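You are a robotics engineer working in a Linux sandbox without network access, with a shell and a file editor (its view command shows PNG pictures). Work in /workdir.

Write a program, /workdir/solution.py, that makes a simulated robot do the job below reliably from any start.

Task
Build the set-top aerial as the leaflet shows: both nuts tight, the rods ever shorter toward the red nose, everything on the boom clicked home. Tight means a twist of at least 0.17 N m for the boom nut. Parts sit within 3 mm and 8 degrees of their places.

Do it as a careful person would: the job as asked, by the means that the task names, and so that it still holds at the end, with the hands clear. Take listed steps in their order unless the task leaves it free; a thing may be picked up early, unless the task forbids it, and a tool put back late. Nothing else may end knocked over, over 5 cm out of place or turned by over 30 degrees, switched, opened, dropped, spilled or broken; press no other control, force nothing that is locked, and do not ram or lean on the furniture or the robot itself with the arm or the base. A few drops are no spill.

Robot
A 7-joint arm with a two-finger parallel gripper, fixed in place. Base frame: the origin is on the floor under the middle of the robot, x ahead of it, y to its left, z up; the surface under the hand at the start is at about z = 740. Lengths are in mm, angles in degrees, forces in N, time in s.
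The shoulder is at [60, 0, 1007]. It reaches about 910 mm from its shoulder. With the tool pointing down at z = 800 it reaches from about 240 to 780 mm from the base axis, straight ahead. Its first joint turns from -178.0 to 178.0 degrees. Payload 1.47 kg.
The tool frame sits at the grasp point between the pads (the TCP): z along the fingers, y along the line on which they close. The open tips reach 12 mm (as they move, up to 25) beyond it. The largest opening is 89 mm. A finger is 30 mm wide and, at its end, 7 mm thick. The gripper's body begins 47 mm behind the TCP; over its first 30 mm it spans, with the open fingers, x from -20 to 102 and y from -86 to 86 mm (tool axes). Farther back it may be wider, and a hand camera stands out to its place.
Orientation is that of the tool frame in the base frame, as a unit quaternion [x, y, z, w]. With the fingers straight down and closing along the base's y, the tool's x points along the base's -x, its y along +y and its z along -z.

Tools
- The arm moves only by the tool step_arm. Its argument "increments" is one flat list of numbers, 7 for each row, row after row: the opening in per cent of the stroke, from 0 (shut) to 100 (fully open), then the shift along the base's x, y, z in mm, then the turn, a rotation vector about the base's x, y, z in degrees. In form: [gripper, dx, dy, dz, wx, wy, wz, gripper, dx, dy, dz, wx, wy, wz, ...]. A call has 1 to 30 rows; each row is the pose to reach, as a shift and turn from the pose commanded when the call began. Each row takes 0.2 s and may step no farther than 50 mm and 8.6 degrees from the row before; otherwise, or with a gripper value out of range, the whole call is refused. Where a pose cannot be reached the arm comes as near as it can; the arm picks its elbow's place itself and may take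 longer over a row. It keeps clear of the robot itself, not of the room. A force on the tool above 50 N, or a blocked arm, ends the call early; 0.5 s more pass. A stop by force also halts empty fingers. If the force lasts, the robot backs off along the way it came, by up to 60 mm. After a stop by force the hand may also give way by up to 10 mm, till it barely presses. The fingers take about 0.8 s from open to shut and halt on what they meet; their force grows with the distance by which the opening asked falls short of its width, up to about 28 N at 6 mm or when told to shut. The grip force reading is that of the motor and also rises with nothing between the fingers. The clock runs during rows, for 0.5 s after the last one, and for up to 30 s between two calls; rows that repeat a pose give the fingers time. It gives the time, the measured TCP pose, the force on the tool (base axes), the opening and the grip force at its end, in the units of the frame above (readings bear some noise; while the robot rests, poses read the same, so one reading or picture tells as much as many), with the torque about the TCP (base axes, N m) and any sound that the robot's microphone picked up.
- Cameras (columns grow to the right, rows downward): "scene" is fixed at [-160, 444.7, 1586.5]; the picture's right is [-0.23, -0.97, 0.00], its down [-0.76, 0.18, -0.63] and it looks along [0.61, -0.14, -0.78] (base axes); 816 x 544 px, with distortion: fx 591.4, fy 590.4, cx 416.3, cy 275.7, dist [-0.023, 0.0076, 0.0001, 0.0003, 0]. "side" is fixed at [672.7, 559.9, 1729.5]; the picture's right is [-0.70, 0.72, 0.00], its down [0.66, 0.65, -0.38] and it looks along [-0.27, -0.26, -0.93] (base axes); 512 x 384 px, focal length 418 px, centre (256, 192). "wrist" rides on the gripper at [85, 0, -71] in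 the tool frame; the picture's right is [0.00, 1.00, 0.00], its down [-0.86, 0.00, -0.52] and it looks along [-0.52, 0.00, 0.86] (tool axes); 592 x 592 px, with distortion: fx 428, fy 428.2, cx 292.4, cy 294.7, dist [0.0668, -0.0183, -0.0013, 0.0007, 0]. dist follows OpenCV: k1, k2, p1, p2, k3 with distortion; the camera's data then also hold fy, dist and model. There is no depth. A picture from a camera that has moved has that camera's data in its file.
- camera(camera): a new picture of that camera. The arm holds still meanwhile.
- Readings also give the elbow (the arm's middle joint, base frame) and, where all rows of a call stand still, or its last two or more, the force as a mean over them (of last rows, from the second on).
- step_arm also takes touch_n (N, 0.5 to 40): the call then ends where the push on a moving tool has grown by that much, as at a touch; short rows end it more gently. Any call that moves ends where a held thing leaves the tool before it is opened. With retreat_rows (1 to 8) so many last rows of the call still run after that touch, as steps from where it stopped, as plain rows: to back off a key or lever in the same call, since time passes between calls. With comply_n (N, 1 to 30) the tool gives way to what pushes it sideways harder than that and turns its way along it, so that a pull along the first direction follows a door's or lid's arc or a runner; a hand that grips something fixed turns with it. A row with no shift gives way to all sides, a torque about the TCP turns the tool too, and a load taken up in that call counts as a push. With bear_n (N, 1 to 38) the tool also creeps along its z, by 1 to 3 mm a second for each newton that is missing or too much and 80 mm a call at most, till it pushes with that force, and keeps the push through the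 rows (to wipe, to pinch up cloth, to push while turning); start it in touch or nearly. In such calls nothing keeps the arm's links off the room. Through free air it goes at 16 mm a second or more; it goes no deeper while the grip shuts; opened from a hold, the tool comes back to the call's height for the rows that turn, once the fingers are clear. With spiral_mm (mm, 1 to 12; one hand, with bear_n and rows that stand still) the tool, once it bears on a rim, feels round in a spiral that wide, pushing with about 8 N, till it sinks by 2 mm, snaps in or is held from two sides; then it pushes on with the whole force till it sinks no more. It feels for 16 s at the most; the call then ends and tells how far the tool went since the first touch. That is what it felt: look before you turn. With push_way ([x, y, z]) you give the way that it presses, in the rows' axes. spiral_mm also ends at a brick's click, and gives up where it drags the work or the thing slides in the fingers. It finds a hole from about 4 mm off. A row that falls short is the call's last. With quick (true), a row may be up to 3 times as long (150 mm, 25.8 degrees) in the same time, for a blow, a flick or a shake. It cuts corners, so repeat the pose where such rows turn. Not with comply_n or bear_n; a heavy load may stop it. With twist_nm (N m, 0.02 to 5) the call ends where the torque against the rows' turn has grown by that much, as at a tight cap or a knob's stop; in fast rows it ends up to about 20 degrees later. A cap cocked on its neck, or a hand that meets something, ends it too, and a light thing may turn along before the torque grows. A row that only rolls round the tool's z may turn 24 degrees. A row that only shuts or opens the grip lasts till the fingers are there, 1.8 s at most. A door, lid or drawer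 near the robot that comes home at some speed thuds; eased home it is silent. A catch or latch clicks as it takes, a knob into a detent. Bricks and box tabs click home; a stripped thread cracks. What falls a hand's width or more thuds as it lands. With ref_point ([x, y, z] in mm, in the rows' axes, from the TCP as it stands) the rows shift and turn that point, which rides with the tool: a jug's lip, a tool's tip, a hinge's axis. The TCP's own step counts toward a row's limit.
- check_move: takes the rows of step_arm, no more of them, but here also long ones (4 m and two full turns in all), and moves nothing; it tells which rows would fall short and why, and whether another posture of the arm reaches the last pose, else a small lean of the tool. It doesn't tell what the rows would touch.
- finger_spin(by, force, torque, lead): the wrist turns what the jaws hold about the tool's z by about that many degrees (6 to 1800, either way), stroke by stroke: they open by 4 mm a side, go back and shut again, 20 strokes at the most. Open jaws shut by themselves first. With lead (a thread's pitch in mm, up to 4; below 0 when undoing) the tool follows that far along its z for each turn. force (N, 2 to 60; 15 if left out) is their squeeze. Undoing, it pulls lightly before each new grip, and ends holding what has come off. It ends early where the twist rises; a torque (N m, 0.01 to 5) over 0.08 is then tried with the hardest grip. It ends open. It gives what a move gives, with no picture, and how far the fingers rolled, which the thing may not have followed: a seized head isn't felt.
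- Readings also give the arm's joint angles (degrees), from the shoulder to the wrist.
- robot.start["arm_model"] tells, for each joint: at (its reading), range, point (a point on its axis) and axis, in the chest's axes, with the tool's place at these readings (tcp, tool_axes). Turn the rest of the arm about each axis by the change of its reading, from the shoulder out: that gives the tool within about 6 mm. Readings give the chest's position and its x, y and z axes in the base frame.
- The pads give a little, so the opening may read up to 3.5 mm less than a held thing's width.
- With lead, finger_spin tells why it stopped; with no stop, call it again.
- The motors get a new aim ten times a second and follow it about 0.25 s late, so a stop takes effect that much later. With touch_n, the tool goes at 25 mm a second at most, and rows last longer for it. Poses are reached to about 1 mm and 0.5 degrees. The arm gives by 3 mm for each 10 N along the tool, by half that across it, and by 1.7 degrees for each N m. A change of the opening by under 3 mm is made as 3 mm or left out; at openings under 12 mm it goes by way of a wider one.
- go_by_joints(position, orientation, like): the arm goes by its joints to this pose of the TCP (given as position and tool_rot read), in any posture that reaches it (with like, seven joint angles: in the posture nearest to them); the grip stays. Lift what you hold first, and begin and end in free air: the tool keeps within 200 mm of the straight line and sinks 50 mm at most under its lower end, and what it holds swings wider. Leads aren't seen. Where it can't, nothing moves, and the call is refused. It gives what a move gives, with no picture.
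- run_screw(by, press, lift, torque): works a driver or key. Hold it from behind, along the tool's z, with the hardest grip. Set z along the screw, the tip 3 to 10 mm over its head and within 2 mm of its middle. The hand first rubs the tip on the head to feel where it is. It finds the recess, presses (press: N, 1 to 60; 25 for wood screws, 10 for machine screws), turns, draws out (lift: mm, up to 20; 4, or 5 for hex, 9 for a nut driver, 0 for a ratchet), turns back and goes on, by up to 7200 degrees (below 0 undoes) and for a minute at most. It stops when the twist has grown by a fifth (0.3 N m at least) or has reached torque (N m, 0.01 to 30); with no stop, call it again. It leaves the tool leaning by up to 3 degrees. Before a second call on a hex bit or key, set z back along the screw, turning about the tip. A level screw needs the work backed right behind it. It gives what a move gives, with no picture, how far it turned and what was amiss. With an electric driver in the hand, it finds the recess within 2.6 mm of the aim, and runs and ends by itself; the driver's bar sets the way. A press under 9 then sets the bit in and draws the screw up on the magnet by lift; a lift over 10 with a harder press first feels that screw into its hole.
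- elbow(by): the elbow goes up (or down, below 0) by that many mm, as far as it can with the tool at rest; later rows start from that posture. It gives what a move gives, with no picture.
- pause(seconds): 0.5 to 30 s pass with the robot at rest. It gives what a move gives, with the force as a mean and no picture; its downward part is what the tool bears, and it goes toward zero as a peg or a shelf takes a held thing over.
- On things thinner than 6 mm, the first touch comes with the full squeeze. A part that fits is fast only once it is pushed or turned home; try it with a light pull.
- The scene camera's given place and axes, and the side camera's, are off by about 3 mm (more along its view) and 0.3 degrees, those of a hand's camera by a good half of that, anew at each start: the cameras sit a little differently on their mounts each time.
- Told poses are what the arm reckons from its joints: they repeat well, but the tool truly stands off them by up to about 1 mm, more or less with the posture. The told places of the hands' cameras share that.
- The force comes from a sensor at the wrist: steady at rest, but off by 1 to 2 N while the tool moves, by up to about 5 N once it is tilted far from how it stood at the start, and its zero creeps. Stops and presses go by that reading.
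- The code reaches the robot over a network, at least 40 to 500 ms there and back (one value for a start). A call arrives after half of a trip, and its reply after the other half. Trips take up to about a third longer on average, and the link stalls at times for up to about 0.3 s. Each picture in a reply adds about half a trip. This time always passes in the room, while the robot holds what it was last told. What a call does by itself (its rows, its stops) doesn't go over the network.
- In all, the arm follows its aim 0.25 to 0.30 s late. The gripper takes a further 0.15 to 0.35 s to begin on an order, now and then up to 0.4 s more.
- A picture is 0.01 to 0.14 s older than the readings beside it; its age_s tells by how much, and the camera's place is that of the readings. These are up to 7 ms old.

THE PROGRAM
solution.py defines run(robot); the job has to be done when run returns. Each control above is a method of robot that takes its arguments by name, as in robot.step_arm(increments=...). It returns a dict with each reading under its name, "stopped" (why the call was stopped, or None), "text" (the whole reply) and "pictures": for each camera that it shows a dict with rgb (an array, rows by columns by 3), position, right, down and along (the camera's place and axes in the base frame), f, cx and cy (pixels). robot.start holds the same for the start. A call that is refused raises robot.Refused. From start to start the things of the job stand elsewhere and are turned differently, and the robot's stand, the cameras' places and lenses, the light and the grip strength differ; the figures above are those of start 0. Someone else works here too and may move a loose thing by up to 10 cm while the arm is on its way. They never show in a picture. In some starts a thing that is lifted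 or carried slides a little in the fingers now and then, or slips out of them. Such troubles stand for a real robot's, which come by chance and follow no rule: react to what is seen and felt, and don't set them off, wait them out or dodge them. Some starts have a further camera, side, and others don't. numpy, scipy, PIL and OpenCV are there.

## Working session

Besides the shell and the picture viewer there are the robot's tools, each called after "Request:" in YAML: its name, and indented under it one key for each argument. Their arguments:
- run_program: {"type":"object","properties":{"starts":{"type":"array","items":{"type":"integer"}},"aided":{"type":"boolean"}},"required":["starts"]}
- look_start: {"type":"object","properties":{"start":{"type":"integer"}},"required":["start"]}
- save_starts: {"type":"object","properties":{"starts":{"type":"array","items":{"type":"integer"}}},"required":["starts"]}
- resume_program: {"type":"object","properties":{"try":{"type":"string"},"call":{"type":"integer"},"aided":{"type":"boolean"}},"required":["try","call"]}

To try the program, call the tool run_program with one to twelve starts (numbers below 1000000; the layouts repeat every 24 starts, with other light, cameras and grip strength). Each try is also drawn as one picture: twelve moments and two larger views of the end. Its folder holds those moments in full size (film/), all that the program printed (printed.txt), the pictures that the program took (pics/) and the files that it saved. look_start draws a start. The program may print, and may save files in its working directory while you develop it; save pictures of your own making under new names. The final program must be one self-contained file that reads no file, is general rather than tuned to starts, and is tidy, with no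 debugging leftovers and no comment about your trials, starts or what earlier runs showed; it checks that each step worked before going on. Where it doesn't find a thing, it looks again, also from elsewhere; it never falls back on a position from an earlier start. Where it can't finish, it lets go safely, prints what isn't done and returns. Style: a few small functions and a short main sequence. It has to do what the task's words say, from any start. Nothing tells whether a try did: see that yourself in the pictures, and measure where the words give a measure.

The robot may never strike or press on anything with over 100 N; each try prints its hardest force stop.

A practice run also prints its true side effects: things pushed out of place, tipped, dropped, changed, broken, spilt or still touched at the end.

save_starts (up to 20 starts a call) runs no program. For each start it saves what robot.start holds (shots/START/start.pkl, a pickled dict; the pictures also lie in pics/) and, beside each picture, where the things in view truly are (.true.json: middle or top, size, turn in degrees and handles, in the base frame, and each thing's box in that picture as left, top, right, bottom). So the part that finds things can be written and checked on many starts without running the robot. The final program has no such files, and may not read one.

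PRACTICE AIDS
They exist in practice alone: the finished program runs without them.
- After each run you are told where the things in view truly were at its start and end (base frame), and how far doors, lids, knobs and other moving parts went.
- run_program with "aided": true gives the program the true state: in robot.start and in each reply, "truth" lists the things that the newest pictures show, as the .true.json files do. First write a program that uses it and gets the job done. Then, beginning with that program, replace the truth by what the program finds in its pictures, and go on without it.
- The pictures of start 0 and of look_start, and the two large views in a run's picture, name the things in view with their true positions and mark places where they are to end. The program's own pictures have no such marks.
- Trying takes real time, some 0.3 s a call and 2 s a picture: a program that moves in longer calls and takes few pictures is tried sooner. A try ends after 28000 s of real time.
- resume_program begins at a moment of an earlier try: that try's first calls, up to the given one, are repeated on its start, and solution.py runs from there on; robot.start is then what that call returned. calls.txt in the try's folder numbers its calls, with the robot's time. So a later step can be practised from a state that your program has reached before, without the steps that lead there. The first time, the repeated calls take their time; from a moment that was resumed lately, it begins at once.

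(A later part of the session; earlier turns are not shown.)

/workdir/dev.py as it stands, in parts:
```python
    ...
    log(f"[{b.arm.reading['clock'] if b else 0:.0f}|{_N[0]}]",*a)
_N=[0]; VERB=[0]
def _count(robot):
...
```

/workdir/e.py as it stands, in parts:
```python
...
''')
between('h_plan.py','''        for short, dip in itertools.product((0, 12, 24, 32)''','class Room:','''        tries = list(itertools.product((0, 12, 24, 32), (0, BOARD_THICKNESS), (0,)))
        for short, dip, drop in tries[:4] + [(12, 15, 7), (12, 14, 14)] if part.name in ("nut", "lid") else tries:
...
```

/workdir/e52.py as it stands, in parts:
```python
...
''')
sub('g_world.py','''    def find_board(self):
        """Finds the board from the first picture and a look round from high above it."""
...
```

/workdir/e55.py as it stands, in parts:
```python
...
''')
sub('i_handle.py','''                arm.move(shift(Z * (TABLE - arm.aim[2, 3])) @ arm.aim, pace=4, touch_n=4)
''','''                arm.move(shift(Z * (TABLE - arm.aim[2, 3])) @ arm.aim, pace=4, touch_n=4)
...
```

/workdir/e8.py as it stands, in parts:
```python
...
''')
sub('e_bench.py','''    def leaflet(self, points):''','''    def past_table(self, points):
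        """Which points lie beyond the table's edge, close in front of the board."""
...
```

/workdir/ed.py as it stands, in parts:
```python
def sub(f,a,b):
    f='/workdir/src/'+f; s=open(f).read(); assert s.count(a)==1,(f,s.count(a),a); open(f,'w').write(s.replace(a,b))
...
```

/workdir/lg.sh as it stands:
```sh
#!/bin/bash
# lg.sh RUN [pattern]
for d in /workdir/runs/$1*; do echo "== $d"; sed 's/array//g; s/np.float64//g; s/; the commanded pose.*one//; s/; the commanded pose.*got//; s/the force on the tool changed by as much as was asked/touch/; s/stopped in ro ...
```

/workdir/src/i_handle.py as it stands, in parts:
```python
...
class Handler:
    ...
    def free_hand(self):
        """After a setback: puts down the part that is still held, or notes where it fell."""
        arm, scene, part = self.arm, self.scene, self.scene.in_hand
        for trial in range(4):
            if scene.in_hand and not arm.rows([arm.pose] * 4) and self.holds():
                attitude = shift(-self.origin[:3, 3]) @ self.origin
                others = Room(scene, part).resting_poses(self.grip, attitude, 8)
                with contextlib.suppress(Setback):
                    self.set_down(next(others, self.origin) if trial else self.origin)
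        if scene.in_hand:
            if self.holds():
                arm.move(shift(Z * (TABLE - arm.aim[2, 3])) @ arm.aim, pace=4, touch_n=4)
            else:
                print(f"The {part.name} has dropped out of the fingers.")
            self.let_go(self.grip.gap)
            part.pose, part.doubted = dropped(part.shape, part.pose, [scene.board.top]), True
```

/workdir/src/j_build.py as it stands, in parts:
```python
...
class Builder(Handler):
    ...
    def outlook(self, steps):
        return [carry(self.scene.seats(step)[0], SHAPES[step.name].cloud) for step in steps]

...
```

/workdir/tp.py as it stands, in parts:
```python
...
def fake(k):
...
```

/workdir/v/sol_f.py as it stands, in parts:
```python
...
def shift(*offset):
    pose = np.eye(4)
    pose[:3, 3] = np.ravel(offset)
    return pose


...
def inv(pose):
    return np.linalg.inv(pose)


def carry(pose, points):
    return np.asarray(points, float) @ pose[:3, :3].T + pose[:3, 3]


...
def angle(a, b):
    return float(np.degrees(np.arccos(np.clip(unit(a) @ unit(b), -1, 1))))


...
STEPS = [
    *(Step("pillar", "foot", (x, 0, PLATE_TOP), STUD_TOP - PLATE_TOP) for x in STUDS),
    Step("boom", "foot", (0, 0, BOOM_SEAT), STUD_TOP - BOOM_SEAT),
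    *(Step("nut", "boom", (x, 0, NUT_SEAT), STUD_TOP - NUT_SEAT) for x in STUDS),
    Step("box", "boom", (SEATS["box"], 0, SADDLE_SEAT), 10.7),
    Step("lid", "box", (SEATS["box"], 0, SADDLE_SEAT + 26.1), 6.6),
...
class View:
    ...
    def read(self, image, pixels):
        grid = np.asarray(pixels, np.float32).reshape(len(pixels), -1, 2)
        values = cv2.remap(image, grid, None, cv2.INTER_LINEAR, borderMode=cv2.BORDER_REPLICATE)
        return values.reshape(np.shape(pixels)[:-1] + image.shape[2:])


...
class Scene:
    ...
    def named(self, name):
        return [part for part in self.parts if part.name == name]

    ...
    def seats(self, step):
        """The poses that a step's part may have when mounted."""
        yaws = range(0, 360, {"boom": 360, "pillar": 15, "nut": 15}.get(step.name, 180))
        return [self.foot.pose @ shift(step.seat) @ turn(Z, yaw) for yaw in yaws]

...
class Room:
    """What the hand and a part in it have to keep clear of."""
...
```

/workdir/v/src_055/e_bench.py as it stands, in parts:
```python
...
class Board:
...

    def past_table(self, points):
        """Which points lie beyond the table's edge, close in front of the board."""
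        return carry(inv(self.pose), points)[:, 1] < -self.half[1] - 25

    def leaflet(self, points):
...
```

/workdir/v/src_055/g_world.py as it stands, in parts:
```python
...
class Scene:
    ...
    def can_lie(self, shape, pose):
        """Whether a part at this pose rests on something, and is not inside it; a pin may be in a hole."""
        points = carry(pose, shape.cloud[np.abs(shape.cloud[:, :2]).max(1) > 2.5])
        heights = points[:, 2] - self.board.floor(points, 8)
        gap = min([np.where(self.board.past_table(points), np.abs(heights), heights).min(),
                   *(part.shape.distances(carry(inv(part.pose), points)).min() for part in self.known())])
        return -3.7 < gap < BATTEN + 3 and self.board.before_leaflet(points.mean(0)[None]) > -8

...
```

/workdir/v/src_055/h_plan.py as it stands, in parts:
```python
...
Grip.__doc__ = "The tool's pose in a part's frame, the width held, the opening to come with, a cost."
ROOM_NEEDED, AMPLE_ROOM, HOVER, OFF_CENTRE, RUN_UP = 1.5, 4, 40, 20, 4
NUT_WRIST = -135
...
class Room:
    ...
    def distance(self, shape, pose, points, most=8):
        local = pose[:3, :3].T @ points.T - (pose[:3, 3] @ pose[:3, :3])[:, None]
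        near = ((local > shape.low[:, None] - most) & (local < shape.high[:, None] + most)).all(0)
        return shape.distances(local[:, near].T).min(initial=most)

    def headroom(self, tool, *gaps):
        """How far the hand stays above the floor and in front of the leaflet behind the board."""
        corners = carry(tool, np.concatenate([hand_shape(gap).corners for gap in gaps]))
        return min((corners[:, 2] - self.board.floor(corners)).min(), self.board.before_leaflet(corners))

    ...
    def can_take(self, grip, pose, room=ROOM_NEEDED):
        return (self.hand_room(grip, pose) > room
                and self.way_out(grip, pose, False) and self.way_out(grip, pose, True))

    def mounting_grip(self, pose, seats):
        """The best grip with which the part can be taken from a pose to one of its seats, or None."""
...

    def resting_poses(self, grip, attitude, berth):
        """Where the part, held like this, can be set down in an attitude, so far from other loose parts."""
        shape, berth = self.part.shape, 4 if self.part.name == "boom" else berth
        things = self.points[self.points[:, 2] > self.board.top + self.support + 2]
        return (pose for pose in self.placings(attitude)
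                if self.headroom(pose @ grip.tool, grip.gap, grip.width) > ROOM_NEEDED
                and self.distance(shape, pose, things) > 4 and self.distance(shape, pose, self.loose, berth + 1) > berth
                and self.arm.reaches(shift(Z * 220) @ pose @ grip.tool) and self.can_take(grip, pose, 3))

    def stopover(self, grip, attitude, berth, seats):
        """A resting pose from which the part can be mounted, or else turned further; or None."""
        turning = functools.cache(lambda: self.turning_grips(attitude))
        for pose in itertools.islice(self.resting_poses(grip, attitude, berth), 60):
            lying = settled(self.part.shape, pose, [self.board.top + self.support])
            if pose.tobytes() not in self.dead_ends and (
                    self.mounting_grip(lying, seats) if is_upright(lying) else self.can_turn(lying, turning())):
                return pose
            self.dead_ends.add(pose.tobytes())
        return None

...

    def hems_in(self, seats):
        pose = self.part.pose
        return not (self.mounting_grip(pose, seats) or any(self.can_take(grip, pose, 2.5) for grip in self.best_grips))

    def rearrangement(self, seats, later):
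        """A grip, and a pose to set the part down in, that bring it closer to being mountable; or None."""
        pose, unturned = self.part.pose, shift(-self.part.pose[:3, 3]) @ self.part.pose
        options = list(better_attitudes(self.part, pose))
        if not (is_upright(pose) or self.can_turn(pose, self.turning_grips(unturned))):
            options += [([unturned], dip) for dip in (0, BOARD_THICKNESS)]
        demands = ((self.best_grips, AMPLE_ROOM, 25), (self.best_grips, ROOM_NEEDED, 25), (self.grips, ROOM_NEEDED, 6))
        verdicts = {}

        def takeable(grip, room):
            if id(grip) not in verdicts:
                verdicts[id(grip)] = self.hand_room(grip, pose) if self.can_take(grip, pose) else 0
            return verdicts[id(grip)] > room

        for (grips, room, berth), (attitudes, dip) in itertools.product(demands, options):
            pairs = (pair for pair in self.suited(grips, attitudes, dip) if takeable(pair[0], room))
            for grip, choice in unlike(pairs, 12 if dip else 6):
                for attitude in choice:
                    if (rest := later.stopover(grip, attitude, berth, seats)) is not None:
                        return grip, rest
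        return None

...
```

```bash
cd /workdir && export OPENBLAS_NUM_THREADS=1 && grep -n "past_table\|resting_poses\|stopover(" src/*.py && python3 - <<'E'
from ed import *
sub('e_bench.py','''    def past_table(self, points):
        """Which points lie beyond the table's edge, close in front of the board."""
        return carry(inv(self.pose), points)[:, 1] < -self.half[1] - 25
''','''    def inland(self, points):
        """How far points lie from the table's edge, which is close in front of the board; below 0 beyond it."""
        return carry(inv(self.pose), points)[..., 1] + self.half[1] + 25
''')
sub('g_world.py','self.board.past_table(points)','self.board.inland(points) < 0')
sub('h_plan.py','''    def resting_poses(self, grip, attitude, berth):
        """Where the part, held like this, can be set down in an attitude, so far from other loose parts."""
''','''    def resting_poses(self, grip, attitude, berth, inland):
        """Where the held part can be set down in an attitude, so far from other loose parts and the table's edge."""
''')
sub('h_plan.py','''                if self.headroom(pose @ grip.tool, grip.gap, grip.width) > ROOM_NEEDED
                and self.distance(shape, pose, things)''','''                if self.board.inland(carry(pose, shape.core)) > inland
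                and self.headroom(pose @ grip.tool, grip.gap, grip.width) > ROOM_NEEDED
                and self.distance(shape, pose, things)''')
sub('h_plan.py','def stopover(self, grip, attitude, berth, seats):','def stopover(self, grip, attitude, margins, seats):')
sub('h_plan.py','self.resting_poses(grip, attitude, berth), 60)','self.resting_poses(grip, attitude, *margins), 60)')
sub('h_plan.py','''        demands = ((self.best_grips, AMPLE_ROOM, 25), (self.best_grips, ROOM_NEEDED, 25), (self.grips, ROOM_NEEDED, 6))
''','''        demands = ((self.best_grips, AMPLE_ROOM, (25, INLAND)), (self.best_grips, ROOM_NEEDED, (25, INLAND)),
                   (self.grips, ROOM_NEEDED, (6, INLAND)), (self.grips, ROOM_NEEDED, (6, 0)))
''')
sub('h_plan.py','for (grips, room, berth), (attitudes, dip)','for (grips, room, margins), (attitudes, dip)')
sub('h_plan.py','later.stopover(grip, attitude, berth, seats)','later.stopover(grip, attitude, margins, seats)')
sub('h_plan.py','ROOM_NEEDED, AMPLE_ROOM, HOVER, OFF_CENTRE, RUN_UP = 1.5, 4, 40, 20, 4','ROOM_NEEDED, AMPLE_ROOM, HOVER, OFF_CENTRE, RUN_UP, INLAND = 1.5, 4, 40, 20, 4, 65')
sub('i_handle.py','resting_poses(self.grip, attitude, 8)','resting_poses(self.grip, attitude, 8, INLAND)')
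E
time bash tpall.sh > v/tp_new.txt; diff <(sed 's/ [0-9]*s / /' v/tp_base.txt) <(sed 's/ [0-9]*s / /' v/tp_new.txt)
```

```text
src/e_bench.py:86:    def past_table(self, points):
src/g_world.py:129:        gap = min([np.where(self.board.past_table(points), np.abs(heights), heights).min(),
src/h_plan.py:247:    def resting_poses(self, grip, attitude, berth):
src/h_plan.py:256:    def stopover(self, grip, attitude, berth, seats):
src/h_plan.py:259:        for pose in itertools.islice(self.resting_poses(grip, attitude, berth), 60):
src/h_plan.py:299:                    if (rest := later.stopover(grip, attitude, berth, seats)) is not None:
src/i_handle.py:150:                others = Room(scene, part).resting_poses(self.grip, attitude, 8)
4c4
< 3 BOOM | box 90>90 L0>0 @[-75 -81] | lid L0>0 @[58 -81] | box 90>0 L30>60 @[-50 -81] | 240 L30>30 @[-2 -81] | 220* 175>102 L20>53 @[245 -129] | 220* 90>8 L30>52 @[285 -103] | 180 L30>30 @[226 -45] | 160* 90>8 L30>52 @[-304 -105]
---
> 3 BOOM | box 90>90 L0>0 @[-75 -81] | lid L0>0 @[58 -81] | box 90>0 L30>60 @[-50 -81] | 240 L30>30 @[-2 -81] | 220* 175>102 L20>53 @[343 -96] | 220* 90>8 L30>52 @[300 -106] | 180 L30>30 @[226 -45] | 160* 90>8 L30>52 @[-304 -105]
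12c12
< 11 box 90>0 L30>60 @[-290 -141] | BOOM | 240 L30>30 @[-2 -81] | 180 L30>30 @[226 -45] | 160* 90>15 L20>55 @[-307 -105]
---
> 11 box 90>8 L15>67 @[-173 -59] | BOOM | 240 L30>30 @[-2 -81] | 180 L30>30 @[226 -45] | 160* 90>15 L20>55 @[-307 -105]
18,20c18,20
< 17 BOOM | boom:c2 | nut L15>15 @[70 -81] | box 90>8 L0>82 @[-329 -131] | 240 L30>30 @[-2 -81] | reflector* L10>10 @[-206 -105] | 180 L30>30 @[226 -45]
< 18 BOOM | box 109>109 L0>0 @[35 -105] | box 90>0 L30>60 @[58 -105] | 240 L30>30 @[-290 -105] | 200 90>90 L0>0 @[-290 -123] | 200* 90>8 L33>54 @[-327 -131] | 180 L15>15 @[226 -45]
< 19 nut L0>0 @[166 -57] | BOOM | nut L15>15 @[166 -57] | 240 L30>30 @[-2 -81] | reflector* L10>10 @[-206 -105] | 220* 90>15 L41>52 @[262 -124] | 180 L30>30 @[226 -45] | 160* 90>15 L20>55 @[-306 -107]
---
> 17 BOOM | boom:c2 | nut L15>15 @[70 -81] | box 90>90 L0>0 @[-99 -69] | box 90>0 L30>60 @[-74 -69] | 240 L30>30 @[-2 -81] | reflector* L10>10 @[-206 -105] | 180 L30>30 @[226 -45]
> 18 BOOM | box 109>109 L0>0 @[35 -105] | box 90>0 L30>60 @[58 -105] | 240 L30>30 @[-290 -105] | 200 90>90 L0>0 @[-290 -123] | 200* 90>8 L33>54 @[168 -57] | 180 L15>15 @[226 -45]
> 19 nut L0>0 @[166 -57] | BOOM | nut L15>15 @[166 -57] | 240 L30>30 @[-2 -81] | reflector* L10>10 @[-206 -105] | 220* 90>15 L41>52 @[92 -101] | 180 L30>30 @[226 -45] | 160* 90>15 L20>55 @[-306 -107]
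real	3m24.627s
user	6m41.983s
sys	0m0.289s
```

```bash
cd /workdir && sed -i 's/VERB=\[0\]/VERB=[1]/' dev.py && echo "exec(open('/workdir/dev.py').read())" > solution.py
```

```text
(no output)
```

Request:
run_program:
  starts: [226,219,227,209,210,211]
  aided: true

```text
start 226: the program ran to its end; ended at 1376 s after 636 calls; force stops 0; side effects: none; picture: runs/057_start226/film.png
truly, at the start (base frame, mm): aerial boom middle [332.0, 329.0, 763.0], turned -45.0 degrees; boom pillar middle [280.0, 522.0, 768.0], turned 81.0 degrees; boom pillar middle [254.0, 470.0, 768.0], turned 180.0 degrees; boom nut middle [551.0, 303.0, 754.0], turned -62.0 degrees; boom nut middle [617.0, 359.0, 754.0], turned -143.0 degrees; aerial rod middle [612.0, 244.0, 760.0], turned -45.0 degrees; aerial rod middle [271.0, 585.0, 760.0], turned -45.0 degrees; aerial rod middle [665.0, 190.0, 760.0], turned -45.0 degrees; aerial rod middle [217.0, 639.0, 760.0], turned -45.0 degrees; aerial rod middle [585.0, 271.0, 760.0], turned -45.0 degrees; aerial rod middle [214.0, 691.0, 757.0], turned -44.0 degrees; aerial rod middle [217.0, 585.0, 757.0], turned -43.0 degrees; aerial rod middle [638.0, 217.0, 760.0], turned -45.0 degrees; twin-rod reflector middle [470.0, 534.0, 779.0], turned 45.0 degrees; terminal box middle [329.0, 259.0, 755.0], turned -135.0 degrees; terminal box lid middle [428.0, 295.0, 755.0], turned 88.0 degrees
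truly, at the end (base frame, mm): aerial boom middle [437.0, 434.0, 809.0], turned -45.0 degrees; boom pillar middle [357.0, 515.0, 782.0], turned 62.0 degrees; boom pillar middle [514.0, 358.0, 782.0], turned 144.0 degrees; boom nut middle [357.0, 514.0, 822.0], turned -145.0 degrees; boom nut middle [514.0, 357.0, 822.0], turned -166.0 degrees; aerial rod middle [379.0, 493.0, 818.0], turned -45.0 degrees; aerial rod middle [401.0, 470.0, 818.0], turned 135.0 degrees; aerial rod middle [424.0, 448.0, 818.0], turned -45.0 degrees; aerial rod middle [447.0, 425.0, 818.0], turned -45.0 degrees; aerial rod middle [469.0, 403.0, 818.0], turned -45.0 degrees; aerial rod middle [492.0, 380.0, 818.0], turned 135.0 degrees; aerial rod middle [537.0, 335.0, 818.0], turned 135.0 degrees; aerial rod middle [560.0, 312.0, 818.0], turned -45.0 degrees; twin-rod reflector middle [312.0, 559.0, 837.0], turned -45.0 degrees; terminal box middle [335.0, 537.0, 822.0], turned 135.0 degrees; terminal box lid middle [335.0, 537.0, 839.0], turned 135.0 degrees
The rod 160 needs another try: the hand was stopped on its way.
The aerial is built.

start 219: the program ran to its end; ended at 1438 s after 669 calls; force stops 0; side effects: none; picture: runs/057_start219/film.png
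truly, at the start (base frame, mm): aerial boom middle [367.0, 294.0, 763.0], turned -45.0 degrees; boom pillar middle [319.0, 504.0, 768.0], turned -118.0 degrees; boom pillar middle [331.0, 446.0, 768.0], turned -59.0 degrees; boom nut middle [423.0, 185.0, 754.0], turned -59.0 degrees; boom nut middle [516.0, 234.0, 754.0], turned -45.0 degrees; aerial rod middle [647.0, 209.0, 760.0], turned -45.0 degrees; aerial rod middle [306.0, 550.0, 760.0], turned -45.0 degrees; aerial rod middle [726.0, 123.0, 754.0], turned -32.0 degrees; aerial rod middle [252.0, 603.0, 760.0], turned -45.0 degrees; aerial rod middle [620.0, 236.0, 760.0], turned -45.0 degrees; aerial rod middle [160.0, 589.0, 757.0], turned 147.0 degrees; aerial rod middle [279.0, 576.0, 760.0], turned -45.0 degrees; aerial rod middle [674.0, 182.0, 760.0], turned -45.0 degrees; twin-rod reflector middle [514.0, 499.0, 779.0], turned 50.0 degrees; terminal box middle [377.0, 543.0, 760.0], turned 114.0 degrees; terminal box lid middle [612.0, 292.0, 755.0], turned -38.0 degrees
truly, at the end (base frame, mm): aerial boom middle [471.0, 399.0, 809.0], turned -45.0 degrees; boom pillar middle [549.0, 322.0, 782.0], turned -148.0 degrees; boom pillar middle [392.0, 479.0, 782.0], turned -65.0 degrees; boom nut middle [549.0, 322.0, 822.0], turned -101.0 degrees; boom nut middle [392.0, 478.0, 822.0], turned -73.0 degrees; aerial rod middle [413.0, 458.0, 818.0], turned -45.0 degrees; aerial rod middle [435.0, 435.0, 818.0], turned 135.0 degrees; aerial rod middle [458.0, 412.0, 818.0], turned -45.0 degrees; aerial rod middle [481.0, 390.0, 818.0], turned -45.0 degrees; aerial rod middle [503.0, 367.0, 818.0], turned 135.0 degrees; aerial rod middle [526.0, 344.0, 818.0], turned -45.0 degrees; aerial rod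 middle [571.0, 299.0, 818.0], turned -45.0 degrees; aerial rod middle [594.0, 276.0, 818.0], turned -45.0 degrees; twin-rod reflector middle [346.0, 524.0, 837.0], turned 135.0 degrees; terminal box middle [369.0, 501.0, 822.0], turned 135.0 degrees; terminal box lid middle [369.0, 501.0, 839.0], turned 136.0 degrees
The rod 180 needs another try: the fingers missed it.
The aerial is built.

start 227: the program ran to its end; ended at 1304 s after 558 calls; force stops 0; side effects: none; picture: runs/057_start227/film.png
truly, at the start (base frame, mm): aerial boom middle [332.0, 258.0, 763.0], turned -45.0 degrees; boom pillar middle [271.0, 378.0, 768.0], turned -154.0 degrees; boom pillar middle [276.0, 257.0, 768.0], turned -143.0 degrees; boom nut middle [477.0, 176.0, 754.0], turned -67.0 degrees; boom nut middle [628.0, 315.0, 754.0], turned 62.0 degrees; aerial rod middle [612.0, 173.0, 760.0], turned -45.0 degrees; aerial rod middle [271.0, 514.0, 760.0], turned -45.0 degrees; aerial rod middle [665.0, 120.0, 760.0], turned -45.0 degrees; aerial rod middle [217.0, 568.0, 760.0], turned -45.0 degrees; aerial rod middle [585.0, 200.0, 760.0], turned -45.0 degrees; aerial rod middle [132.0, 538.0, 757.0], turned -49.0 degrees; aerial rod middle [244.0, 541.0, 760.0], turned -45.0 degrees; aerial rod middle [638.0, 147.0, 760.0], turned -45.0 degrees; twin-rod reflector middle [470.0, 463.0, 779.0], turned 45.0 degrees; terminal box middle [325.0, 501.0, 760.0], turned -165.0 degrees; terminal box lid middle [361.0, 296.0, 755.0], turned 168.0 degrees
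truly, at the end (base frame, mm): aerial boom middle [436.0, 363.0, 809.0], turned -45.0 degrees; boom pillar middle [513.0, 286.0, 782.0], turned 169.0 degrees; boom pillar middle [356.0, 444.0, 782.0], turned -129.0 degrees; boom nut middle [513.0, 286.0, 822.0], turned -129.0 degrees; boom nut middle [356.0, 443.0, 822.0], turned 46.0 degrees; aerial rod middle [377.0, 422.0, 818.0], turned -45.0 degrees; aerial rod middle [399.0, 399.0, 818.0], turned 135.0 degrees; aerial rod middle [422.0, 377.0, 818.0], turned -45.0 degrees; aerial rod middle [445.0, 354.0, 818.0], turned -45.0 degrees; aerial rod middle [467.0, 331.0, 818.0], turned -45.0 degrees; aerial rod middle [490.0, 309.0, 818.0], turned 135.0 degrees; aerial rod middle [535.0, 264.0, 818.0], turned -45.0 degrees; aerial rod middle [558.0, 241.0, 818.0], turned -45.0 degrees; twin-rod reflector middle [310.0, 488.0, 837.0], turned -44.0 degrees; terminal box middle [333.0, 465.0, 822.0], turned 135.0 degrees; terminal box lid middle [333.0, 465.0, 839.0], turned 136.0 degrees
The rod 240 needs another try: the rod 240 is not where it should be.
The aerial is built.

start 209: the program ran to its end; ended at 1159 s after 544 calls; force stops 0; side effects: none; picture: runs/057_start209/film.png
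truly, at the start (base frame, mm): aerial boom middle [402.0, 329.0, 763.0], turned -45.0 degrees; boom pillar middle [395.0, 579.0, 768.0], turned 116.0 degrees; boom pillar middle [399.0, 397.0, 768.0], turned 162.0 degrees; boom nut middle [509.0, 311.0, 754.0], turned -45.0 degrees; boom nut middle [665.0, 415.0, 754.0], turned -159.0 degrees; aerial rod middle [682.0, 244.0, 760.0], turned -45.0 degrees; aerial rod middle [341.0, 585.0, 760.0], turned -45.0 degrees; aerial rod middle [736.0, 191.0, 760.0], turned -45.0 degrees; aerial rod middle [288.0, 639.0, 760.0], turned -45.0 degrees; aerial rod middle [655.0, 271.0, 760.0], turned -45.0 degrees; aerial rod middle [261.0, 665.0, 760.0], turned -45.0 degrees; aerial rod middle [314.0, 612.0, 760.0], turned -45.0 degrees; aerial rod middle [709.0, 217.0, 760.0], turned -45.0 degrees; twin-rod reflector middle [556.0, 544.0, 779.0], turned 35.0 degrees; terminal box middle [341.0, 495.0, 760.0], turned -3.0 degrees; terminal box lid middle [433.0, 359.0, 755.0], turned -55.0 degrees
truly, at the end (base frame, mm): aerial boom middle [508.0, 434.0, 809.0], turned -45.0 degrees; boom pillar middle [585.0, 357.0, 782.0], turned 75.0 degrees; boom pillar middle [428.0, 514.0, 782.0], turned 159.0 degrees; boom nut middle [428.0, 514.0, 822.0], turned -72.0 degrees; boom nut middle [585.0, 357.0, 822.0], turned 123.0 degrees; aerial rod middle [450.0, 493.0, 818.0], turned -45.0 degrees; aerial rod middle [472.0, 470.0, 818.0], turned -46.0 degrees; aerial rod middle [495.0, 447.0, 818.0], turned -45.0 degrees; aerial rod middle [517.0, 424.0, 818.0], turned -45.0 degrees; aerial rod middle [539.0, 402.0, 818.0], turned -45.0 degrees; aerial rod middle [562.0, 379.0, 818.0], turned -45.0 degrees; aerial rod middle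 [607.0, 333.0, 818.0], turned -45.0 degrees; aerial rod middle [629.0, 310.0, 818.0], turned -45.0 degrees; twin-rod reflector middle [384.0, 560.0, 837.0], turned -46.0 degrees; terminal box middle [406.0, 537.0, 822.0], turned 135.0 degrees; terminal box lid middle [406.0, 537.0, 839.0], turned -47.0 degrees
The reflector needs another try: the rod 240 is not where it should be.
The aerial is built.

start 210: the program ran to its end; ended at 1366 s after 641 calls; force stops 0; side effects: none; picture: runs/057_start210/film.png
truly, at the start (base frame, mm): aerial boom middle [332.0, 329.0, 763.0], turned -45.0 degrees; boom pillar middle [312.0, 542.0, 768.0], turned -47.0 degrees; boom pillar middle [336.0, 420.0, 768.0], turned 49.0 degrees; boom nut middle [322.0, 286.0, 754.0], turned 46.0 degrees; boom nut middle [377.0, 390.0, 754.0], turned -32.0 degrees; aerial rod middle [612.0, 244.0, 760.0], turned -45.0 degrees; aerial rod middle [271.0, 585.0, 760.0], turned -45.0 degrees; aerial rod middle [665.0, 190.0, 760.0], turned -45.0 degrees; aerial rod middle [261.0, 680.0, 757.0], turned 125.0 degrees; aerial rod middle [585.0, 271.0, 760.0], turned -45.0 degrees; aerial rod middle [190.0, 665.0, 760.0], turned -45.0 degrees; aerial rod middle [244.0, 612.0, 760.0], turned -45.0 degrees; aerial rod middle [638.0, 217.0, 760.0], turned -45.0 degrees; twin-rod reflector middle [470.0, 534.0, 779.0], turned 45.0 degrees; terminal box middle [384.0, 210.0, 759.0], turned -135.0 degrees; terminal box lid middle [588.0, 412.0, 755.0], turned -25.0 degrees
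truly, at the end (base frame, mm): aerial boom middle [438.0, 435.0, 809.0], turned -45.0 degrees; boom pillar middle [514.0, 357.0, 782.0], turned -82.0 degrees; boom pillar middle [357.0, 514.0, 782.0], turned 48.0 degrees; boom nut middle [514.0, 357.0, 822.0], turned 16.0 degrees; boom nut middle [357.0, 514.0, 822.0], turned -94.0 degrees; aerial rod middle [379.0, 493.0, 818.0], turned -45.0 degrees; aerial rod middle [401.0, 471.0, 818.0], turned -44.0 degrees; aerial rod middle [424.0, 448.0, 818.0], turned -44.0 degrees; aerial rod middle [447.0, 426.0, 818.0], turned 135.0 degrees; aerial rod middle [469.0, 403.0, 818.0], turned -45.0 degrees; aerial rod middle [492.0, 380.0, 818.0], turned -45.0 degrees; aerial rod middle [537.0, 335.0, 818.0], turned -45.0 degrees; aerial rod middle [560.0, 313.0, 818.0], turned -45.0 degrees; twin-rod reflector middle [312.0, 560.0, 837.0], turned -45.0 degrees; terminal box middle [335.0, 537.0, 822.0], turned 135.0 degrees; terminal box lid middle [335.0, 537.0, 839.0], turned -46.0 degrees
The rod 200 needs another try: the hand was stopped on its way.
The rod 200 needs another try: the hand was stopped on its way.
The rod 200 needs another try: the hand was stopped on its way.
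The rod 200 needs another try: the hand was stopped on its way.
The aerial is built.

start 211: the program ran to its end; ended at 1308 s after 573 calls; force stops 0; side effects: none; picture: runs/057_start211/film.png
truly, at the start (base frame, mm): aerial boom middle [402.0, 329.0, 763.0], turned -45.0 degrees; boom pillar middle [378.0, 405.0, 768.0], turned 135.0 degrees; boom pillar middle [226.0, 528.0, 768.0], turned -74.0 degrees; boom nut middle [697.0, 373.0, 754.0], turned 17.0 degrees; boom nut middle [620.0, 312.0, 754.0], turned -170.0 degrees; aerial rod middle [682.0, 244.0, 760.0], turned -45.0 degrees; aerial rod middle [342.0, 585.0, 760.0], turned -45.0 degrees; aerial rod middle [741.0, 171.0, 757.0], turned -49.0 degrees; aerial rod middle [288.0, 639.0, 760.0], turned -45.0 degrees; aerial rod middle [655.0, 271.0, 760.0], turned -45.0 degrees; aerial rod middle [205.0, 615.0, 757.0], turned -50.0 degrees; aerial rod middle [315.0, 612.0, 760.0], turned -45.0 degrees; aerial rod middle [709.0, 217.0, 760.0], turned -45.0 degrees; twin-rod reflector middle [541.0, 534.0, 779.0], turned 45.0 degrees; terminal box middle [428.0, 392.0, 764.0], turned -45.0 degrees; terminal box lid middle [462.0, 326.0, 755.0], turned 61.0 degrees
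truly, at the end (base frame, mm): aerial boom middle [508.0, 434.0, 809.0], turned -45.0 degrees; boom pillar middle [428.0, 514.0, 782.0], turned 142.0 degrees; boom pillar middle [583.0, 357.0, 782.0], turned -108.0 degrees; boom nut middle [584.0, 356.0, 822.0], turned -63.0 degrees; boom nut middle [427.0, 514.0, 822.0], turned 169.0 degrees; aerial rod middle [449.0, 492.0, 818.0], turned -45.0 degrees; aerial rod middle [472.0, 470.0, 818.0], turned -45.0 degrees; aerial rod middle [494.0, 447.0, 818.0], turned 135.0 degrees; aerial rod middle [517.0, 424.0, 818.0], turned -45.0 degrees; aerial rod middle [540.0, 402.0, 818.0], turned -45.0 degrees; aerial rod middle [562.0, 379.0, 818.0], turned 135.0 degrees; aerial rod middle [607.0, 334.0, 818.0], turned -46.0 degrees; aerial rod middle [630.0, 311.0, 818.0], turned -46.0 degrees; twin-rod reflector middle [383.0, 559.0, 837.0], turned 135.0 degrees; terminal box middle [405.0, 536.0, 822.0], turned -45.0 degrees; terminal box lid middle [405.0, 536.0, 839.0], turned 135.0 degrees
The boom needs another try: the nut is not where it should be.
The aerial is built.
```

```bash
cd /workdir && bash lg.sh 057 'SETBACK|rearrange|no way|shove' 190
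```

```text
== /workdir/runs/057_start209
[430|138] rearrange nut u125 v126 z8 tilt0 > 0 lean 15 15 ((25.0), (38.0)) [-6. 2. 33.] [70. -81. 748.]
[648|185] rearrange box u-166 v-54 z12 tilt90 > 0 lean 30 60 ((33.6), (46.6)) [-21. 0. 37.] [-170. -57. 748.]
[744|250] rearrange rod 240 u-224 v16 z18 tilt0 > 0 lean 30 30 ((17.6), (24.6)) [0. -8. 32.] [-14. -93. 748.]
[752|254] SETBACK reflector the rod 240 is not where it should be None
[774|263] rearrange rod 240 u-195 v-59 z18 tilt0 > 0 lean 0 0 ((17.6), (30.6)) [0. 0. 34.] [-14. -93. 748.]
[800|278] rearrange reflector u-43 v140 z20 tilt0 > 0 lean 10 10 (6.8, 19.8) [-3. 34. 77.] [-194. -69. 748.]
[996|421] rearrange rod 180 u221 v17 z18 tilt0 > 0 lean 30 30 ((17.6), (30.6)) [-0. -10. 34.] [226. -45. 748.]
== /workdir/runs/057_start210
[617|174] rearrange box u124 v-176 z8 tilt110 > 110 lean 8 8 ((33.6), (46.6)) [-18. -0. 18.] [35. -106. 773.]
[658|196] rearrange box u59 v-103 z12 tilt90 > 0 lean 30 60 ((33.6), (46.6)) [-21. 0. 37.] [58. -105. 748.]
[749|260] rearrange rod 240 u-226 v15 z18 tilt0 > 0 lean 30 30 ((17.6), (24.6)) [-0. -8. 32.] [-14. -93. 748.]
[922|382] rearrange rod 200 u-306 v75 z9 tilt90 > 90 lean 15 15 ((24.5), (29.0)) [24. -6. 12.] [-281. -132. 757.]
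[978|410] rearrange rod 200 u-290 v-116 z9 tilt90 > 8 lean 33 54 (6.8, 11.3) [-22. 83. 30.] [-290. -119. 750.]
[990|416] SETBACK rod 200 the hand was stopped on its way None
[1010|426] rearrange rod 200 u-290 v-116 z9 tilt90 > 8 lean 33 54 (6.8, 11.3) [-22. 83. 30.] [-290. -119. 750.]
[1024|432] SETBACK rod 200 the hand was stopped on its way None
[1044|442] rearrange rod 200 u-290 v-116 z9 tilt90 > 8 lean 33 54 (6.8, 11.3) [-22. 83. 30.] [48. -106. 750.]
[1056|447] SETBACK rod 200 the hand was stopped on its way None
[1081|458] rearrange rod 200 u-290 v-116 z9 tilt90 > 8 lean 33 54 (6.8, 11.3) [-22. 83. 30.] [48. -106. 750.]
[1093|463] SETBACK rod 200 the hand was stopped on its way None
[1119|474] rearrange rod 200 u-290 v-116 z9 tilt90 > 15 lean 20 55 (6.8, 13.8) [-22. 34. 26.] [-290. -122. 751.]
[1204|522] rearrange rod 180 u219 v18 z18 tilt0 > 0 lean 15 15 ((17.6), (30.6)) [0. -15. 30.] [214. -45. 748.]
== /workdir/runs/057_start211
[220|90] rearrange nut u171 v21 z8 tilt0 > 0 lean 0 0 ((25.0), (38.0)) [-0. 0. 27.] [166. -57. 748.]
[230|95] SETBACK boom the nut is not where it should be None
[472|152] rearrange nut u182 v118 z8 tilt0 > 0 lean 15 15 ((25.0), (38.0)) [-6. 0. 33.] [166. -57. 748.]
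[772|249] rearrange rod 240 u-219 v19 z18 tilt0 > 0 lean 30 30 ((17.6), (24.6)) [0. -8. 32.] [-2. -81. 748.]
[921|344] rearrange rod 220 u361 v5 z9 tilt90 > 15 lean 41 52 (6.8, 19.8) [-20. 31. 29.] [284. -101. 750.]
[1052|423] rearrange rod 180 u224 v17 z18 tilt0 > 0 lean 30 30 ((17.6), (30.6)) [0. 10. 34.] [226. -45. 748.]
[1145|473] rearrange rod 160 u-332 v-56 z9 tilt90 > 15 lean 20 55 (6.8, 13.8) [-22. 34. 26.] [-306. -107. 750.]
== /workdir/runs/057_start219
[244|112] rearrange box u-161 v58 z12 tilt90 > 90 lean 0 0 ((32.7), (45.7)) [-30. 11. 16.] [-75. -81. 761.]
[678|199] rearrange box u-50 v-81 z12 tilt90 > 0 lean 30 60 ((33.6), (46.6)) [-21. -0. 37.] [-50. -93. 749.]
[738|240] rearrange lid u176 v49 z10 tilt0 > 0 lean 15 15 ((24.0), (37.0)) [-0. -7. 34.] [58. -93. 749.]
[800|278] rearrange rod 240 u-223 v16 z18 tilt0 > 0 lean 30 30 ((17.6), (24.6)) [0. -10. 34.] [-14. -81. 749.]
[924|366] rearrange rod 220 u375 v10 z0 tilt175 > 175 lean 5 5 ((17.6), (30.6)) [-0. 1. -11.] [297. -106. 774.]
[983|396] rearrange rod 220 u298 v-105 z7 tilt180 > 102 lean 30 48 (6.8, 19.8) [-11. 96. -1.] [313. -114. 763.]
[1041|423] rearrange rod 220 u302 v-107 z9 tilt90 > 8 lean 30 52 (6.8, 19.8) [-19. 96. 29.] [168. -57. 750.]
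[1179|504] rearrange rod 180 u221 v15 z18 tilt0 > 0 lean 30 30 ((17.6), (30.6)) [0. 10. 34.] [226. -45. 749.]
[1225|530] SETBACK rod 180 the fingers missed it None
[1277|563] rearrange rod 160 u-359 v-61 z9 tilt90 > 8 lean 30 52 (6.8, 19.8) [19. 34. 29.] [-301. -103. 750.]
== /workdir/runs/057_start226
[230|97] rearrange nut u177 v18 z8 tilt0 > 0 lean 0 0 ((25.0), (38.0)) [-0. 0. 27.] [166. -57. 748.]
[678|200] rearrange box u52 v-178 z6 tilt101 > 101 lean 11 11 ((32.7), (45.7)) [-16. 1. 16.] [-14. -105. 766.]
[721|222] rearrange box u8 v-105 z12 tilt90 > 0 lean 30 60 ((33.6), (46.6)) [-21. 0. 37.] [10. -105. 748.]
[819|286] rearrange rod 240 u-221 v20 z18 tilt0 > 0 lean 30 30 ((17.6), (30.6)) [0. 10. 34.] [-14. -81. 748.]
[1044|434] rearrange rod 180 u223 v19 z18 tilt0 > 0 lean 15 15 ((17.6), (30.6)) [-0. -15. 30.] [226. -45. 748.]
[1107|477] rearrange rod 160 u-331 v56 z9 tilt90 > 15 lean 20 55 (6.8, 13.8) [-22. 34. 26.] [-318. -119. 750.]
[1142|497] SETBACK rod 160 the hand was stopped on its way None
[1200|533] rearrange rod 140 u-254 v-17 z9 tilt90 > 90 lean 0 0 ((24.5), (37.5)) [19. 0. 12.] [-239. -30. 756.]
[1252|560] rearrange rod 140 u-253 v-20 z9 tilt90 > 15 lean 20 55 (6.8, 13.8) [22. 34. 26.] [-258. -23. 750.]
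== /workdir/runs/057_start227
[214|83] rearrange box u-171 v53 z12 tilt90 > 90 lean 0 0 ((32.7), (45.7)) [-22. 0. 16.] [-170. -82. 760.]
[691|188] rearrange box u-171 v-57 z12 tilt90 > 0 lean 15 75 ((33.6), (46.6)) [-18. 0. 41.] [-182. -105. 748.]
[793|252] rearrange rod 240 u-223 v17 z18 tilt0 > 0 lean 30 30 ((17.6), (24.6)) [-0. -10. 34.] [-2. -81. 748.]
[911|322] SETBACK rod 240 the rod 240 is not where it should be None
[937|331] rearrange rod 240 u-81 v-70 z18 tilt0 > 0 lean 30 30 ((17.6), (30.6)) [0. -8. 32.] [-14. -93. 748.]
[1080|420] rearrange rod 180 u221 v15 z18 tilt0 > 0 lean 30 30 ((17.6), (30.6)) [-0. -10. 34.] [226. -45. 748.]
[1140|459] rearrange rod 160 u-334 v-64 z9 tilt90 > 15 lean 20 55 (6.8, 13.8) [-22. 34. 26.] [-307. -105. 750.]
```

```bash
cd /workdir && bash lg.sh 057_start210 '<(40[5-9]|41[0-9]|42[0-9]|43[0-3]) |\|(40[5-9]|41[0-9]|42[0-9]|43[0-3])\]' 210; bash lg.sh 057_start226 '<(48[0-9]|49[0-9]|50[0-5]) |\|(48[0-9]|49[0-9]|50[0-5])\]' 210
```

```text
== /workdir/runs/057_start210
 <405 step_arm> [190.5, 474.6, 967.9] [0.6, 0.1, 0.4] [0.0, 0.11, 0.0] 88.8 
 <406 camera> None None None None 
 <407 step_arm> [144.4, 622.8, 968.2] [0.6, 0.1, 0.2] [0.0, 0.11, -0.02] 88.8 
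 <408 elbow> [144.8, 622.6, 968.4] [0.5, -0.1, 0.2] [0.03, 0.1, -0.02] 88.8 
 <409 step_arm> [143.8, 622.8, 969.2] [0.6, 0.2, 0.4] [-0.01, 0.11, -0.02] 88.8 
 <410 camera> None None None None 
[978|410] detect rod 200 0.6 True u-290 v-116 z9 tilt90
[978|410] rearrange rod 200 u-290 v-116 z9 tilt90 > 8 lean 33 54 (6.8, 11.3) [-22. 83. 30.] [-290. -119. 750.]
 <411 step_arm> [24.9, 549.4, 923.2] [0.3, 0.1, 1.0] [0.07, 0.07, -0.04] 11.5 
 <412 elbow> [24.5, 549.1, 922.4] [0.5, 0.0, 0.6] [0.06, 0.09, -0.05] 11.5 
 <413 step_arm> [22.8, 565.5, 812.9] [0.8, 0.5, 0.8] [0.02, 0.13, -0.09] 11.5 
 <414 step_arm> [34.1, 575.7, 813.0] [0.4, 0.5, 0.6] [0.0, 0.08, -0.06] 11.5 
 <415 step_arm> [34.2, 575.5, 812.6] [0.44, 0.23, 0.53] [0.06, 0.07, -0.05] 11.5 
 <416 step_arm> [36.3, 575.8, 811.4] [0.5, 0.0, 0.7] [0.08, 0.1, -0.05] 11.5 
[990|416] SETBACK rod 200 the hand was stopped on its way None
 <417 step_arm> [37.3, 544.2, 943.2] [0.8, -0.1, 0.6] [0.08, 0.12, -0.07] 88.8 
 <418 step_arm> [61.6, 493.0, 969.2] [0.7, -0.2, 0.4] [0.03, 0.13, -0.02] 88.8 
 <419 camera> None None None None 
 <420 step_arm> [127.0, 488.7, 966.6] [0.5, 0.0, 0.7] [0.0, 0.09, -0.02] 88.8 
 <421 step_arm> [190.9, 475.7, 969.8] [0.5, 0.0, 0.3] [0.0, 0.11, -0.02] 88.8 
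 <422 camera> None None None None 
 <423 step_arm> [145.4, 622.9, 969.5] [0.6, 0.1, 0.6] [0.0, 0.12, -0.02] 88.8 
 <424 elbow> [145.3, 622.8, 969.6] [0.7, -0.1, 0.5] [0.04, 0.11, -0.01] 88.8 
 <425 step_arm> [145.4, 622.8, 969.5] [0.6, -0.2, 0.5] [0.05, 0.11, -0.01] 88.8 
 <426 camera> None None None None 
[1010|426] detect rod 200 0.62 True u-290 v-116 z9 tilt90
[1010|426] rearrange rod 200 u-290 v-116 z9 tilt90 > 8 lean 33 54 (6.8, 11.3) [-22. 83. 30.] [-290. -119. 750.]
 <427 step_arm> [23.7, 550.7, 923.1] [0.5, -0.2, 1.1] [0.12, 0.12, -0.05] 11.3 
 <428 elbow> [24.7, 550.6, 922.9] [0.6, 0.0, 0.5] [0.05, 0.11, -0.07] 11.3 
 <429 step_arm> [23.0, 565.3, 813.4] [0.5, -0.2, 0.6] [0.1, 0.1, -0.05] 11.3 
 <430 step_arm> [35.0, 576.9, 812.5] [-0.1, -0.3, 0.1] [0.08, 0.03, -0.01] 11.3 
 <431 step_arm> [35.1, 576.7, 812.8] [0.66, -0.13, 0.38] [0.05, 0.09, -0.07] 11.3 
 <432 step_arm> [36.5, 577.3, 812.8] [0.7, -0.1, 0.4] [0.06, 0.1, -0.06] 11.3 
[1024|432] SETBACK rod 200 the hand was stopped on its way None
 <433 step_arm> [37.0, 544.8, 941.4] [0.8, -0.3, 0.2] [0.06, 0.13, -0.07] 88.8 
== /workdir/runs/057_start226
 <480 elbow> [259.0, 695.8, 912.3] [-0.1, -0.2, -0.5] [0.04, 0.01, -0.02] 13.9 
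 <481 step_arm> [255.8, 697.1, 815.5] [-0.1, -0.5, -0.4] [0.09, 0.01, -0.03] 13.9 
 <482 camera> None None None None 
[1116|482] sight rod 160 0.72 [-0.19 1.43 0. ] [-0. 0. -0.01]
[1116|482] clutter 0
 <483 step_arm> [250.7, 703.6, 795.6] [-0.1, -0.3, -0.5] [0.05, 0.01, -0.01] 13.9 
[1118|483] resync [-1.6 0.6 -1.6] [0.1 0.1 0.1] [-0.1 -0.3 -0.5]
 <484 step_arm> [250.5, 703.5, 795.9] [0.02, -0.4, -0.51] [0.07, 0.01, -0.01] 13.9 
[1119|484] resync still [-1.8 0.5 -1.3]
 <485 step_arm> [251.9, 703.0, 796.9] [-0.3, 0.1, -0.3] [0.0, -0.03, -0.03] 13.9 
 <486 step_arm> [247.3, 707.8, 778.0] [-0.2, -0.6, -0.5] [0.11, -0.02, -0.04] 13.9 
 <487 step_arm> [247.4, 707.8, 778.2] [-0.09, -0.42, -0.21] [0.09, 0.01, -0.03] 6.7 
[1123|487] gripped rod 160 6.7 6.8 [0.2 0.2 -0.2]
 <488 step_arm> [247.2, 707.5, 783.1] [0.0, -0.3, -0.6] [0.07, 0.02, -0.02] 6.7 
 <489 step_arm> [247.4, 707.6, 809.1] [-0.1, -0.2, -0.4] [0.05, -0.01, -0.03] 6.7 
 <490 step_arm> [247.5, 707.6, 845.4] [-0.2, -0.3, -0.4] [0.06, -0.03, -0.02] 6.7 
 <491 step_arm> [100.0, 590.0, 845.0] [-0.6, -2.5, 0.0] [0.22, -0.06, 0.31] 6.7 
 <492 step_arm> [99.0, 589.6, 786.4] [-0.2, -2.6, -0.2] [0.22, -0.03, 0.3] 6.7 
 <493 step_arm> [99.0, 589.3, 781.0] [-0.8, -2.8, 0.7] [0.24, -0.02, 0.35] 6.7 row 5: touch
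[1136|493] set down rod 160 [0. -0.7 0.7] row 5: touch
 <494 step_arm> [99.1, 589.6, 781.0] [-0.62, -2.91, 0.16] [0.25, -0.04, 0.34] 13.9 
 <495 step_arm> [68.0, 597.7, 803.7] [-0.6, -2.8, 0.3] [0.24, -0.02, 0.34] 13.9 
 <496 step_arm> [66.4, 601.6, 845.9] [-1.4, -2.1, 2.9] [0.29, 0.11, 0.31] 77.1 row 3: the arm was blocked (arm near the robot's body)
 <497 step_arm> [98.6, 597.8, 846.4] [-0.7, -2.7, 0.0] [0.23, -0.04, 0.32] 88.7 
[1142|497] SETBACK rod 160 the hand was stopped on its way None
 <498 step_arm> [98.9, 597.8, 955.4] [-0.6, -2.3, 0.3] [0.21, -0.01, 0.26] 88.7 
 <499 step_arm> [44.9, 512.3, 972.8] [-0.5, -1.0, 0.2] [0.14, -0.06, 0.0] 88.7 
 <500 step_arm> [38.5, 503.0, 979.6] [-0.6, -0.4, 0.2] [0.05, -0.1, -0.02] 88.7 
 <501 camera> None None None None 
 <502 step_arm> [104.1, 501.2, 977.5] [-0.5, -0.5, 0.0] [0.08, -0.07, -0.02] 88.7 
 <503 step_arm> [168.9, 490.6, 979.5] [-0.6, -0.8, 0.0] [0.11, -0.09, -0.01] 88.7 
 <504 camera> None None None None 
 <505 step_arm> [115.7, 636.1, 979.3] [-0.3, -1.1, -0.2] [0.17, -0.03, -0.01] 88.7 
```

```bash
cd /workdir && export OPENBLAS_NUM_THREADS=1 && python3 - <<'E'
from ed import *
sub('h_plan.py','''    def hems_in(self, seats):
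        pose = self.part.pose
        return not (self.mounting_grip(pose, seats) or any(self.can_take(grip, pose, 2.5) for grip in self.best_grips))
''','''    def hems_in(self, seats):
        """Whether the part can be taken only with a steeply leaning hand, or not at all."""
        pose = self.part.pose
        steady = (grip for grip in self.best_grips if angle((pose @ grip.tool)[:3, 2], -Z) < 40)
        return not (self.mounting_grip(pose, seats) or any(self.can_take(grip, pose, 2.5) for grip in steady))
''')
E
time bash tpall.sh > v/tp_new2.txt; diff <(sed 's/ [0-9]*s / /' v/tp_new.txt) <(sed 's/ [0-9]*s / /' v/tp_new2.txt)
```

```text
real	3m49.056s
user	7m25.601s
sys	0m0.323s
```

```bash
cd /workdir && export OPENBLAS_NUM_THREADS=1 && cat > t35.py <<'E'
import sys; sys.argv=['x']
src=open('tp.py').read().split("if __name__")[0]; exec(src)
b=fake(10); S=b.scene
for k in (0,1):
    st=STEPS[k]; p=[p for p in S.named('pillar') if not p.mounted][0]; p.pose=S.seats(st)[0]; p.mounted=True
step=STEPS[2]; coming=b.outlook([step]); later=next(s for s in STEPS if s.name=='nut')
nut=min(S.named('nut'),key=lambda p:abs(carry(inv(S.board.pose),p.place)[1]-20)); p0=nut.pose
for du,dv in itertools.product((-3,0,3),(-9,-6,-3,0,3)):
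    nut.pose=shift(S.board.pose[:3,:3]@[du,dv,0])@p0
    R=Room(S,nut,coming)
    leans=sorted({round(angle((nut.pose@g.tool)[:3,2],-Z)) for g in R.best_grips if R.can_take(g,nut.pose,2.5)})
    print(du,dv,R.hems_in(S.seats(later)),leans,flush=True)
E
timeout 550 python3 t35.py
```

```text
-3 -9 False [0, 15, 45]
-3 -6 False [15, 45]
-3 -3 True []
-3 0 True []
-3 3 True []
0 -9 False [0, 15, 45]
0 -6 False [15, 45]
0 -3 True []
0 0 True []
0 3 True []
3 -9 False [0, 15, 45]
3 -6 False [15, 45]
3 -3 True []
3 0 True []
3 3 True []
```

```bash
cd /workdir && export OPENBLAS_NUM_THREADS=1 && sed -i 's/VERB=\[1\]/VERB=[0]/' dev.py && python3 build.py && cp solution.py v/sol_g.py && rm -rf v/src_058 && cp -r src v/src_058 && diff v/sol_f.py solution.py
```

```text
long match_edges 40
2118 lines; 0 over 120
780,782c780,782
<     def past_table(self, points):
<         """Which points lie beyond the table's edge, close in front of the board."""
<         return carry(inv(self.pose), points)[:, 1] < -self.half[1] - 25
---
>     def inland(self, points):
>         """How far points lie from the table's edge, which is close in front of the board; below 0 beyond it."""
>         return carry(inv(self.pose), points)[..., 1] + self.half[1] + 25
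1089c1089
<         gap = min([np.where(self.board.past_table(points), np.abs(heights), heights).min(),
---
>         gap = min([np.where(self.board.inland(points) < 0, np.abs(heights), heights).min(),
1358c1358
< ROOM_NEEDED, AMPLE_ROOM, HOVER, OFF_CENTRE, RUN_UP = 1.5, 4, 40, 20, 4
---
> ROOM_NEEDED, AMPLE_ROOM, HOVER, OFF_CENTRE, RUN_UP, INLAND = 1.5, 4, 40, 20, 4, 65
1600,1601c1600,1601
<     def resting_poses(self, grip, attitude, berth):
<         """Where the part, held like this, can be set down in an attitude, so far from other loose parts."""
---
>     def resting_poses(self, grip, attitude, berth, inland):
>         """Where the held part can be set down in an attitude, so far from other loose parts and the table's edge."""
1605c1605,1606
<                 if self.headroom(pose @ grip.tool, grip.gap, grip.width) > ROOM_NEEDED
---
>                 if self.board.inland(carry(pose, shape.core)) > inland
>                 and self.headroom(pose @ grip.tool, grip.gap, grip.width) > ROOM_NEEDED
1609c1610
<     def stopover(self, grip, attitude, berth, seats):
---
>     def stopover(self, grip, attitude, margins, seats):
1612c1613
<         for pose in itertools.islice(self.resting_poses(grip, attitude, berth), 60):
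---
>         for pose in itertools.islice(self.resting_poses(grip, attitude, *margins), 60):
1630a1632
>         """Whether the part can be taken only with a steeply leaning hand, or not at all."""
1632c1634,1635
<         return not (self.mounting_grip(pose, seats) or any(self.can_take(grip, pose, 2.5) for grip in self.best_grips))
---
>         steady = (grip for grip in self.best_grips if angle((pose @ grip.tool)[:3, 2], -Z) < 40)
>         return not (self.mounting_grip(pose, seats) or any(self.can_take(grip, pose, 2.5) for grip in steady))
1640c1643,1644
<         demands = ((self.best_grips, AMPLE_ROOM, 25), (self.best_grips, ROOM_NEEDED, 25), (self.grips, ROOM_NEEDED, 6))
---
>         demands = ((self.best_grips, AMPLE_ROOM, (25, INLAND)), (self.best_grips, ROOM_NEEDED, (25, INLAND)),
>                    (self.grips, ROOM_NEEDED, (6, INLAND)), (self.grips, ROOM_NEEDED, (6, 0)))
1648c1652
<         for (grips, room, berth), (attitudes, dip) in itertools.product(demands, options):
---
>         for (grips, room, margins), (attitudes, dip) in itertools.product(demands, options):
1652c1656
<                     if (rest := later.stopover(grip, attitude, berth, seats)) is not None:
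---
>                     if (rest := later.stopover(grip, attitude, margins, seats)) is not None:
1834c1838
<                 others = Room(scene, part).resting_poses(self.grip, attitude, 8)
---
>                 others = Room(scene, part).resting_poses(self.grip, attitude, 8, INLAND)
```

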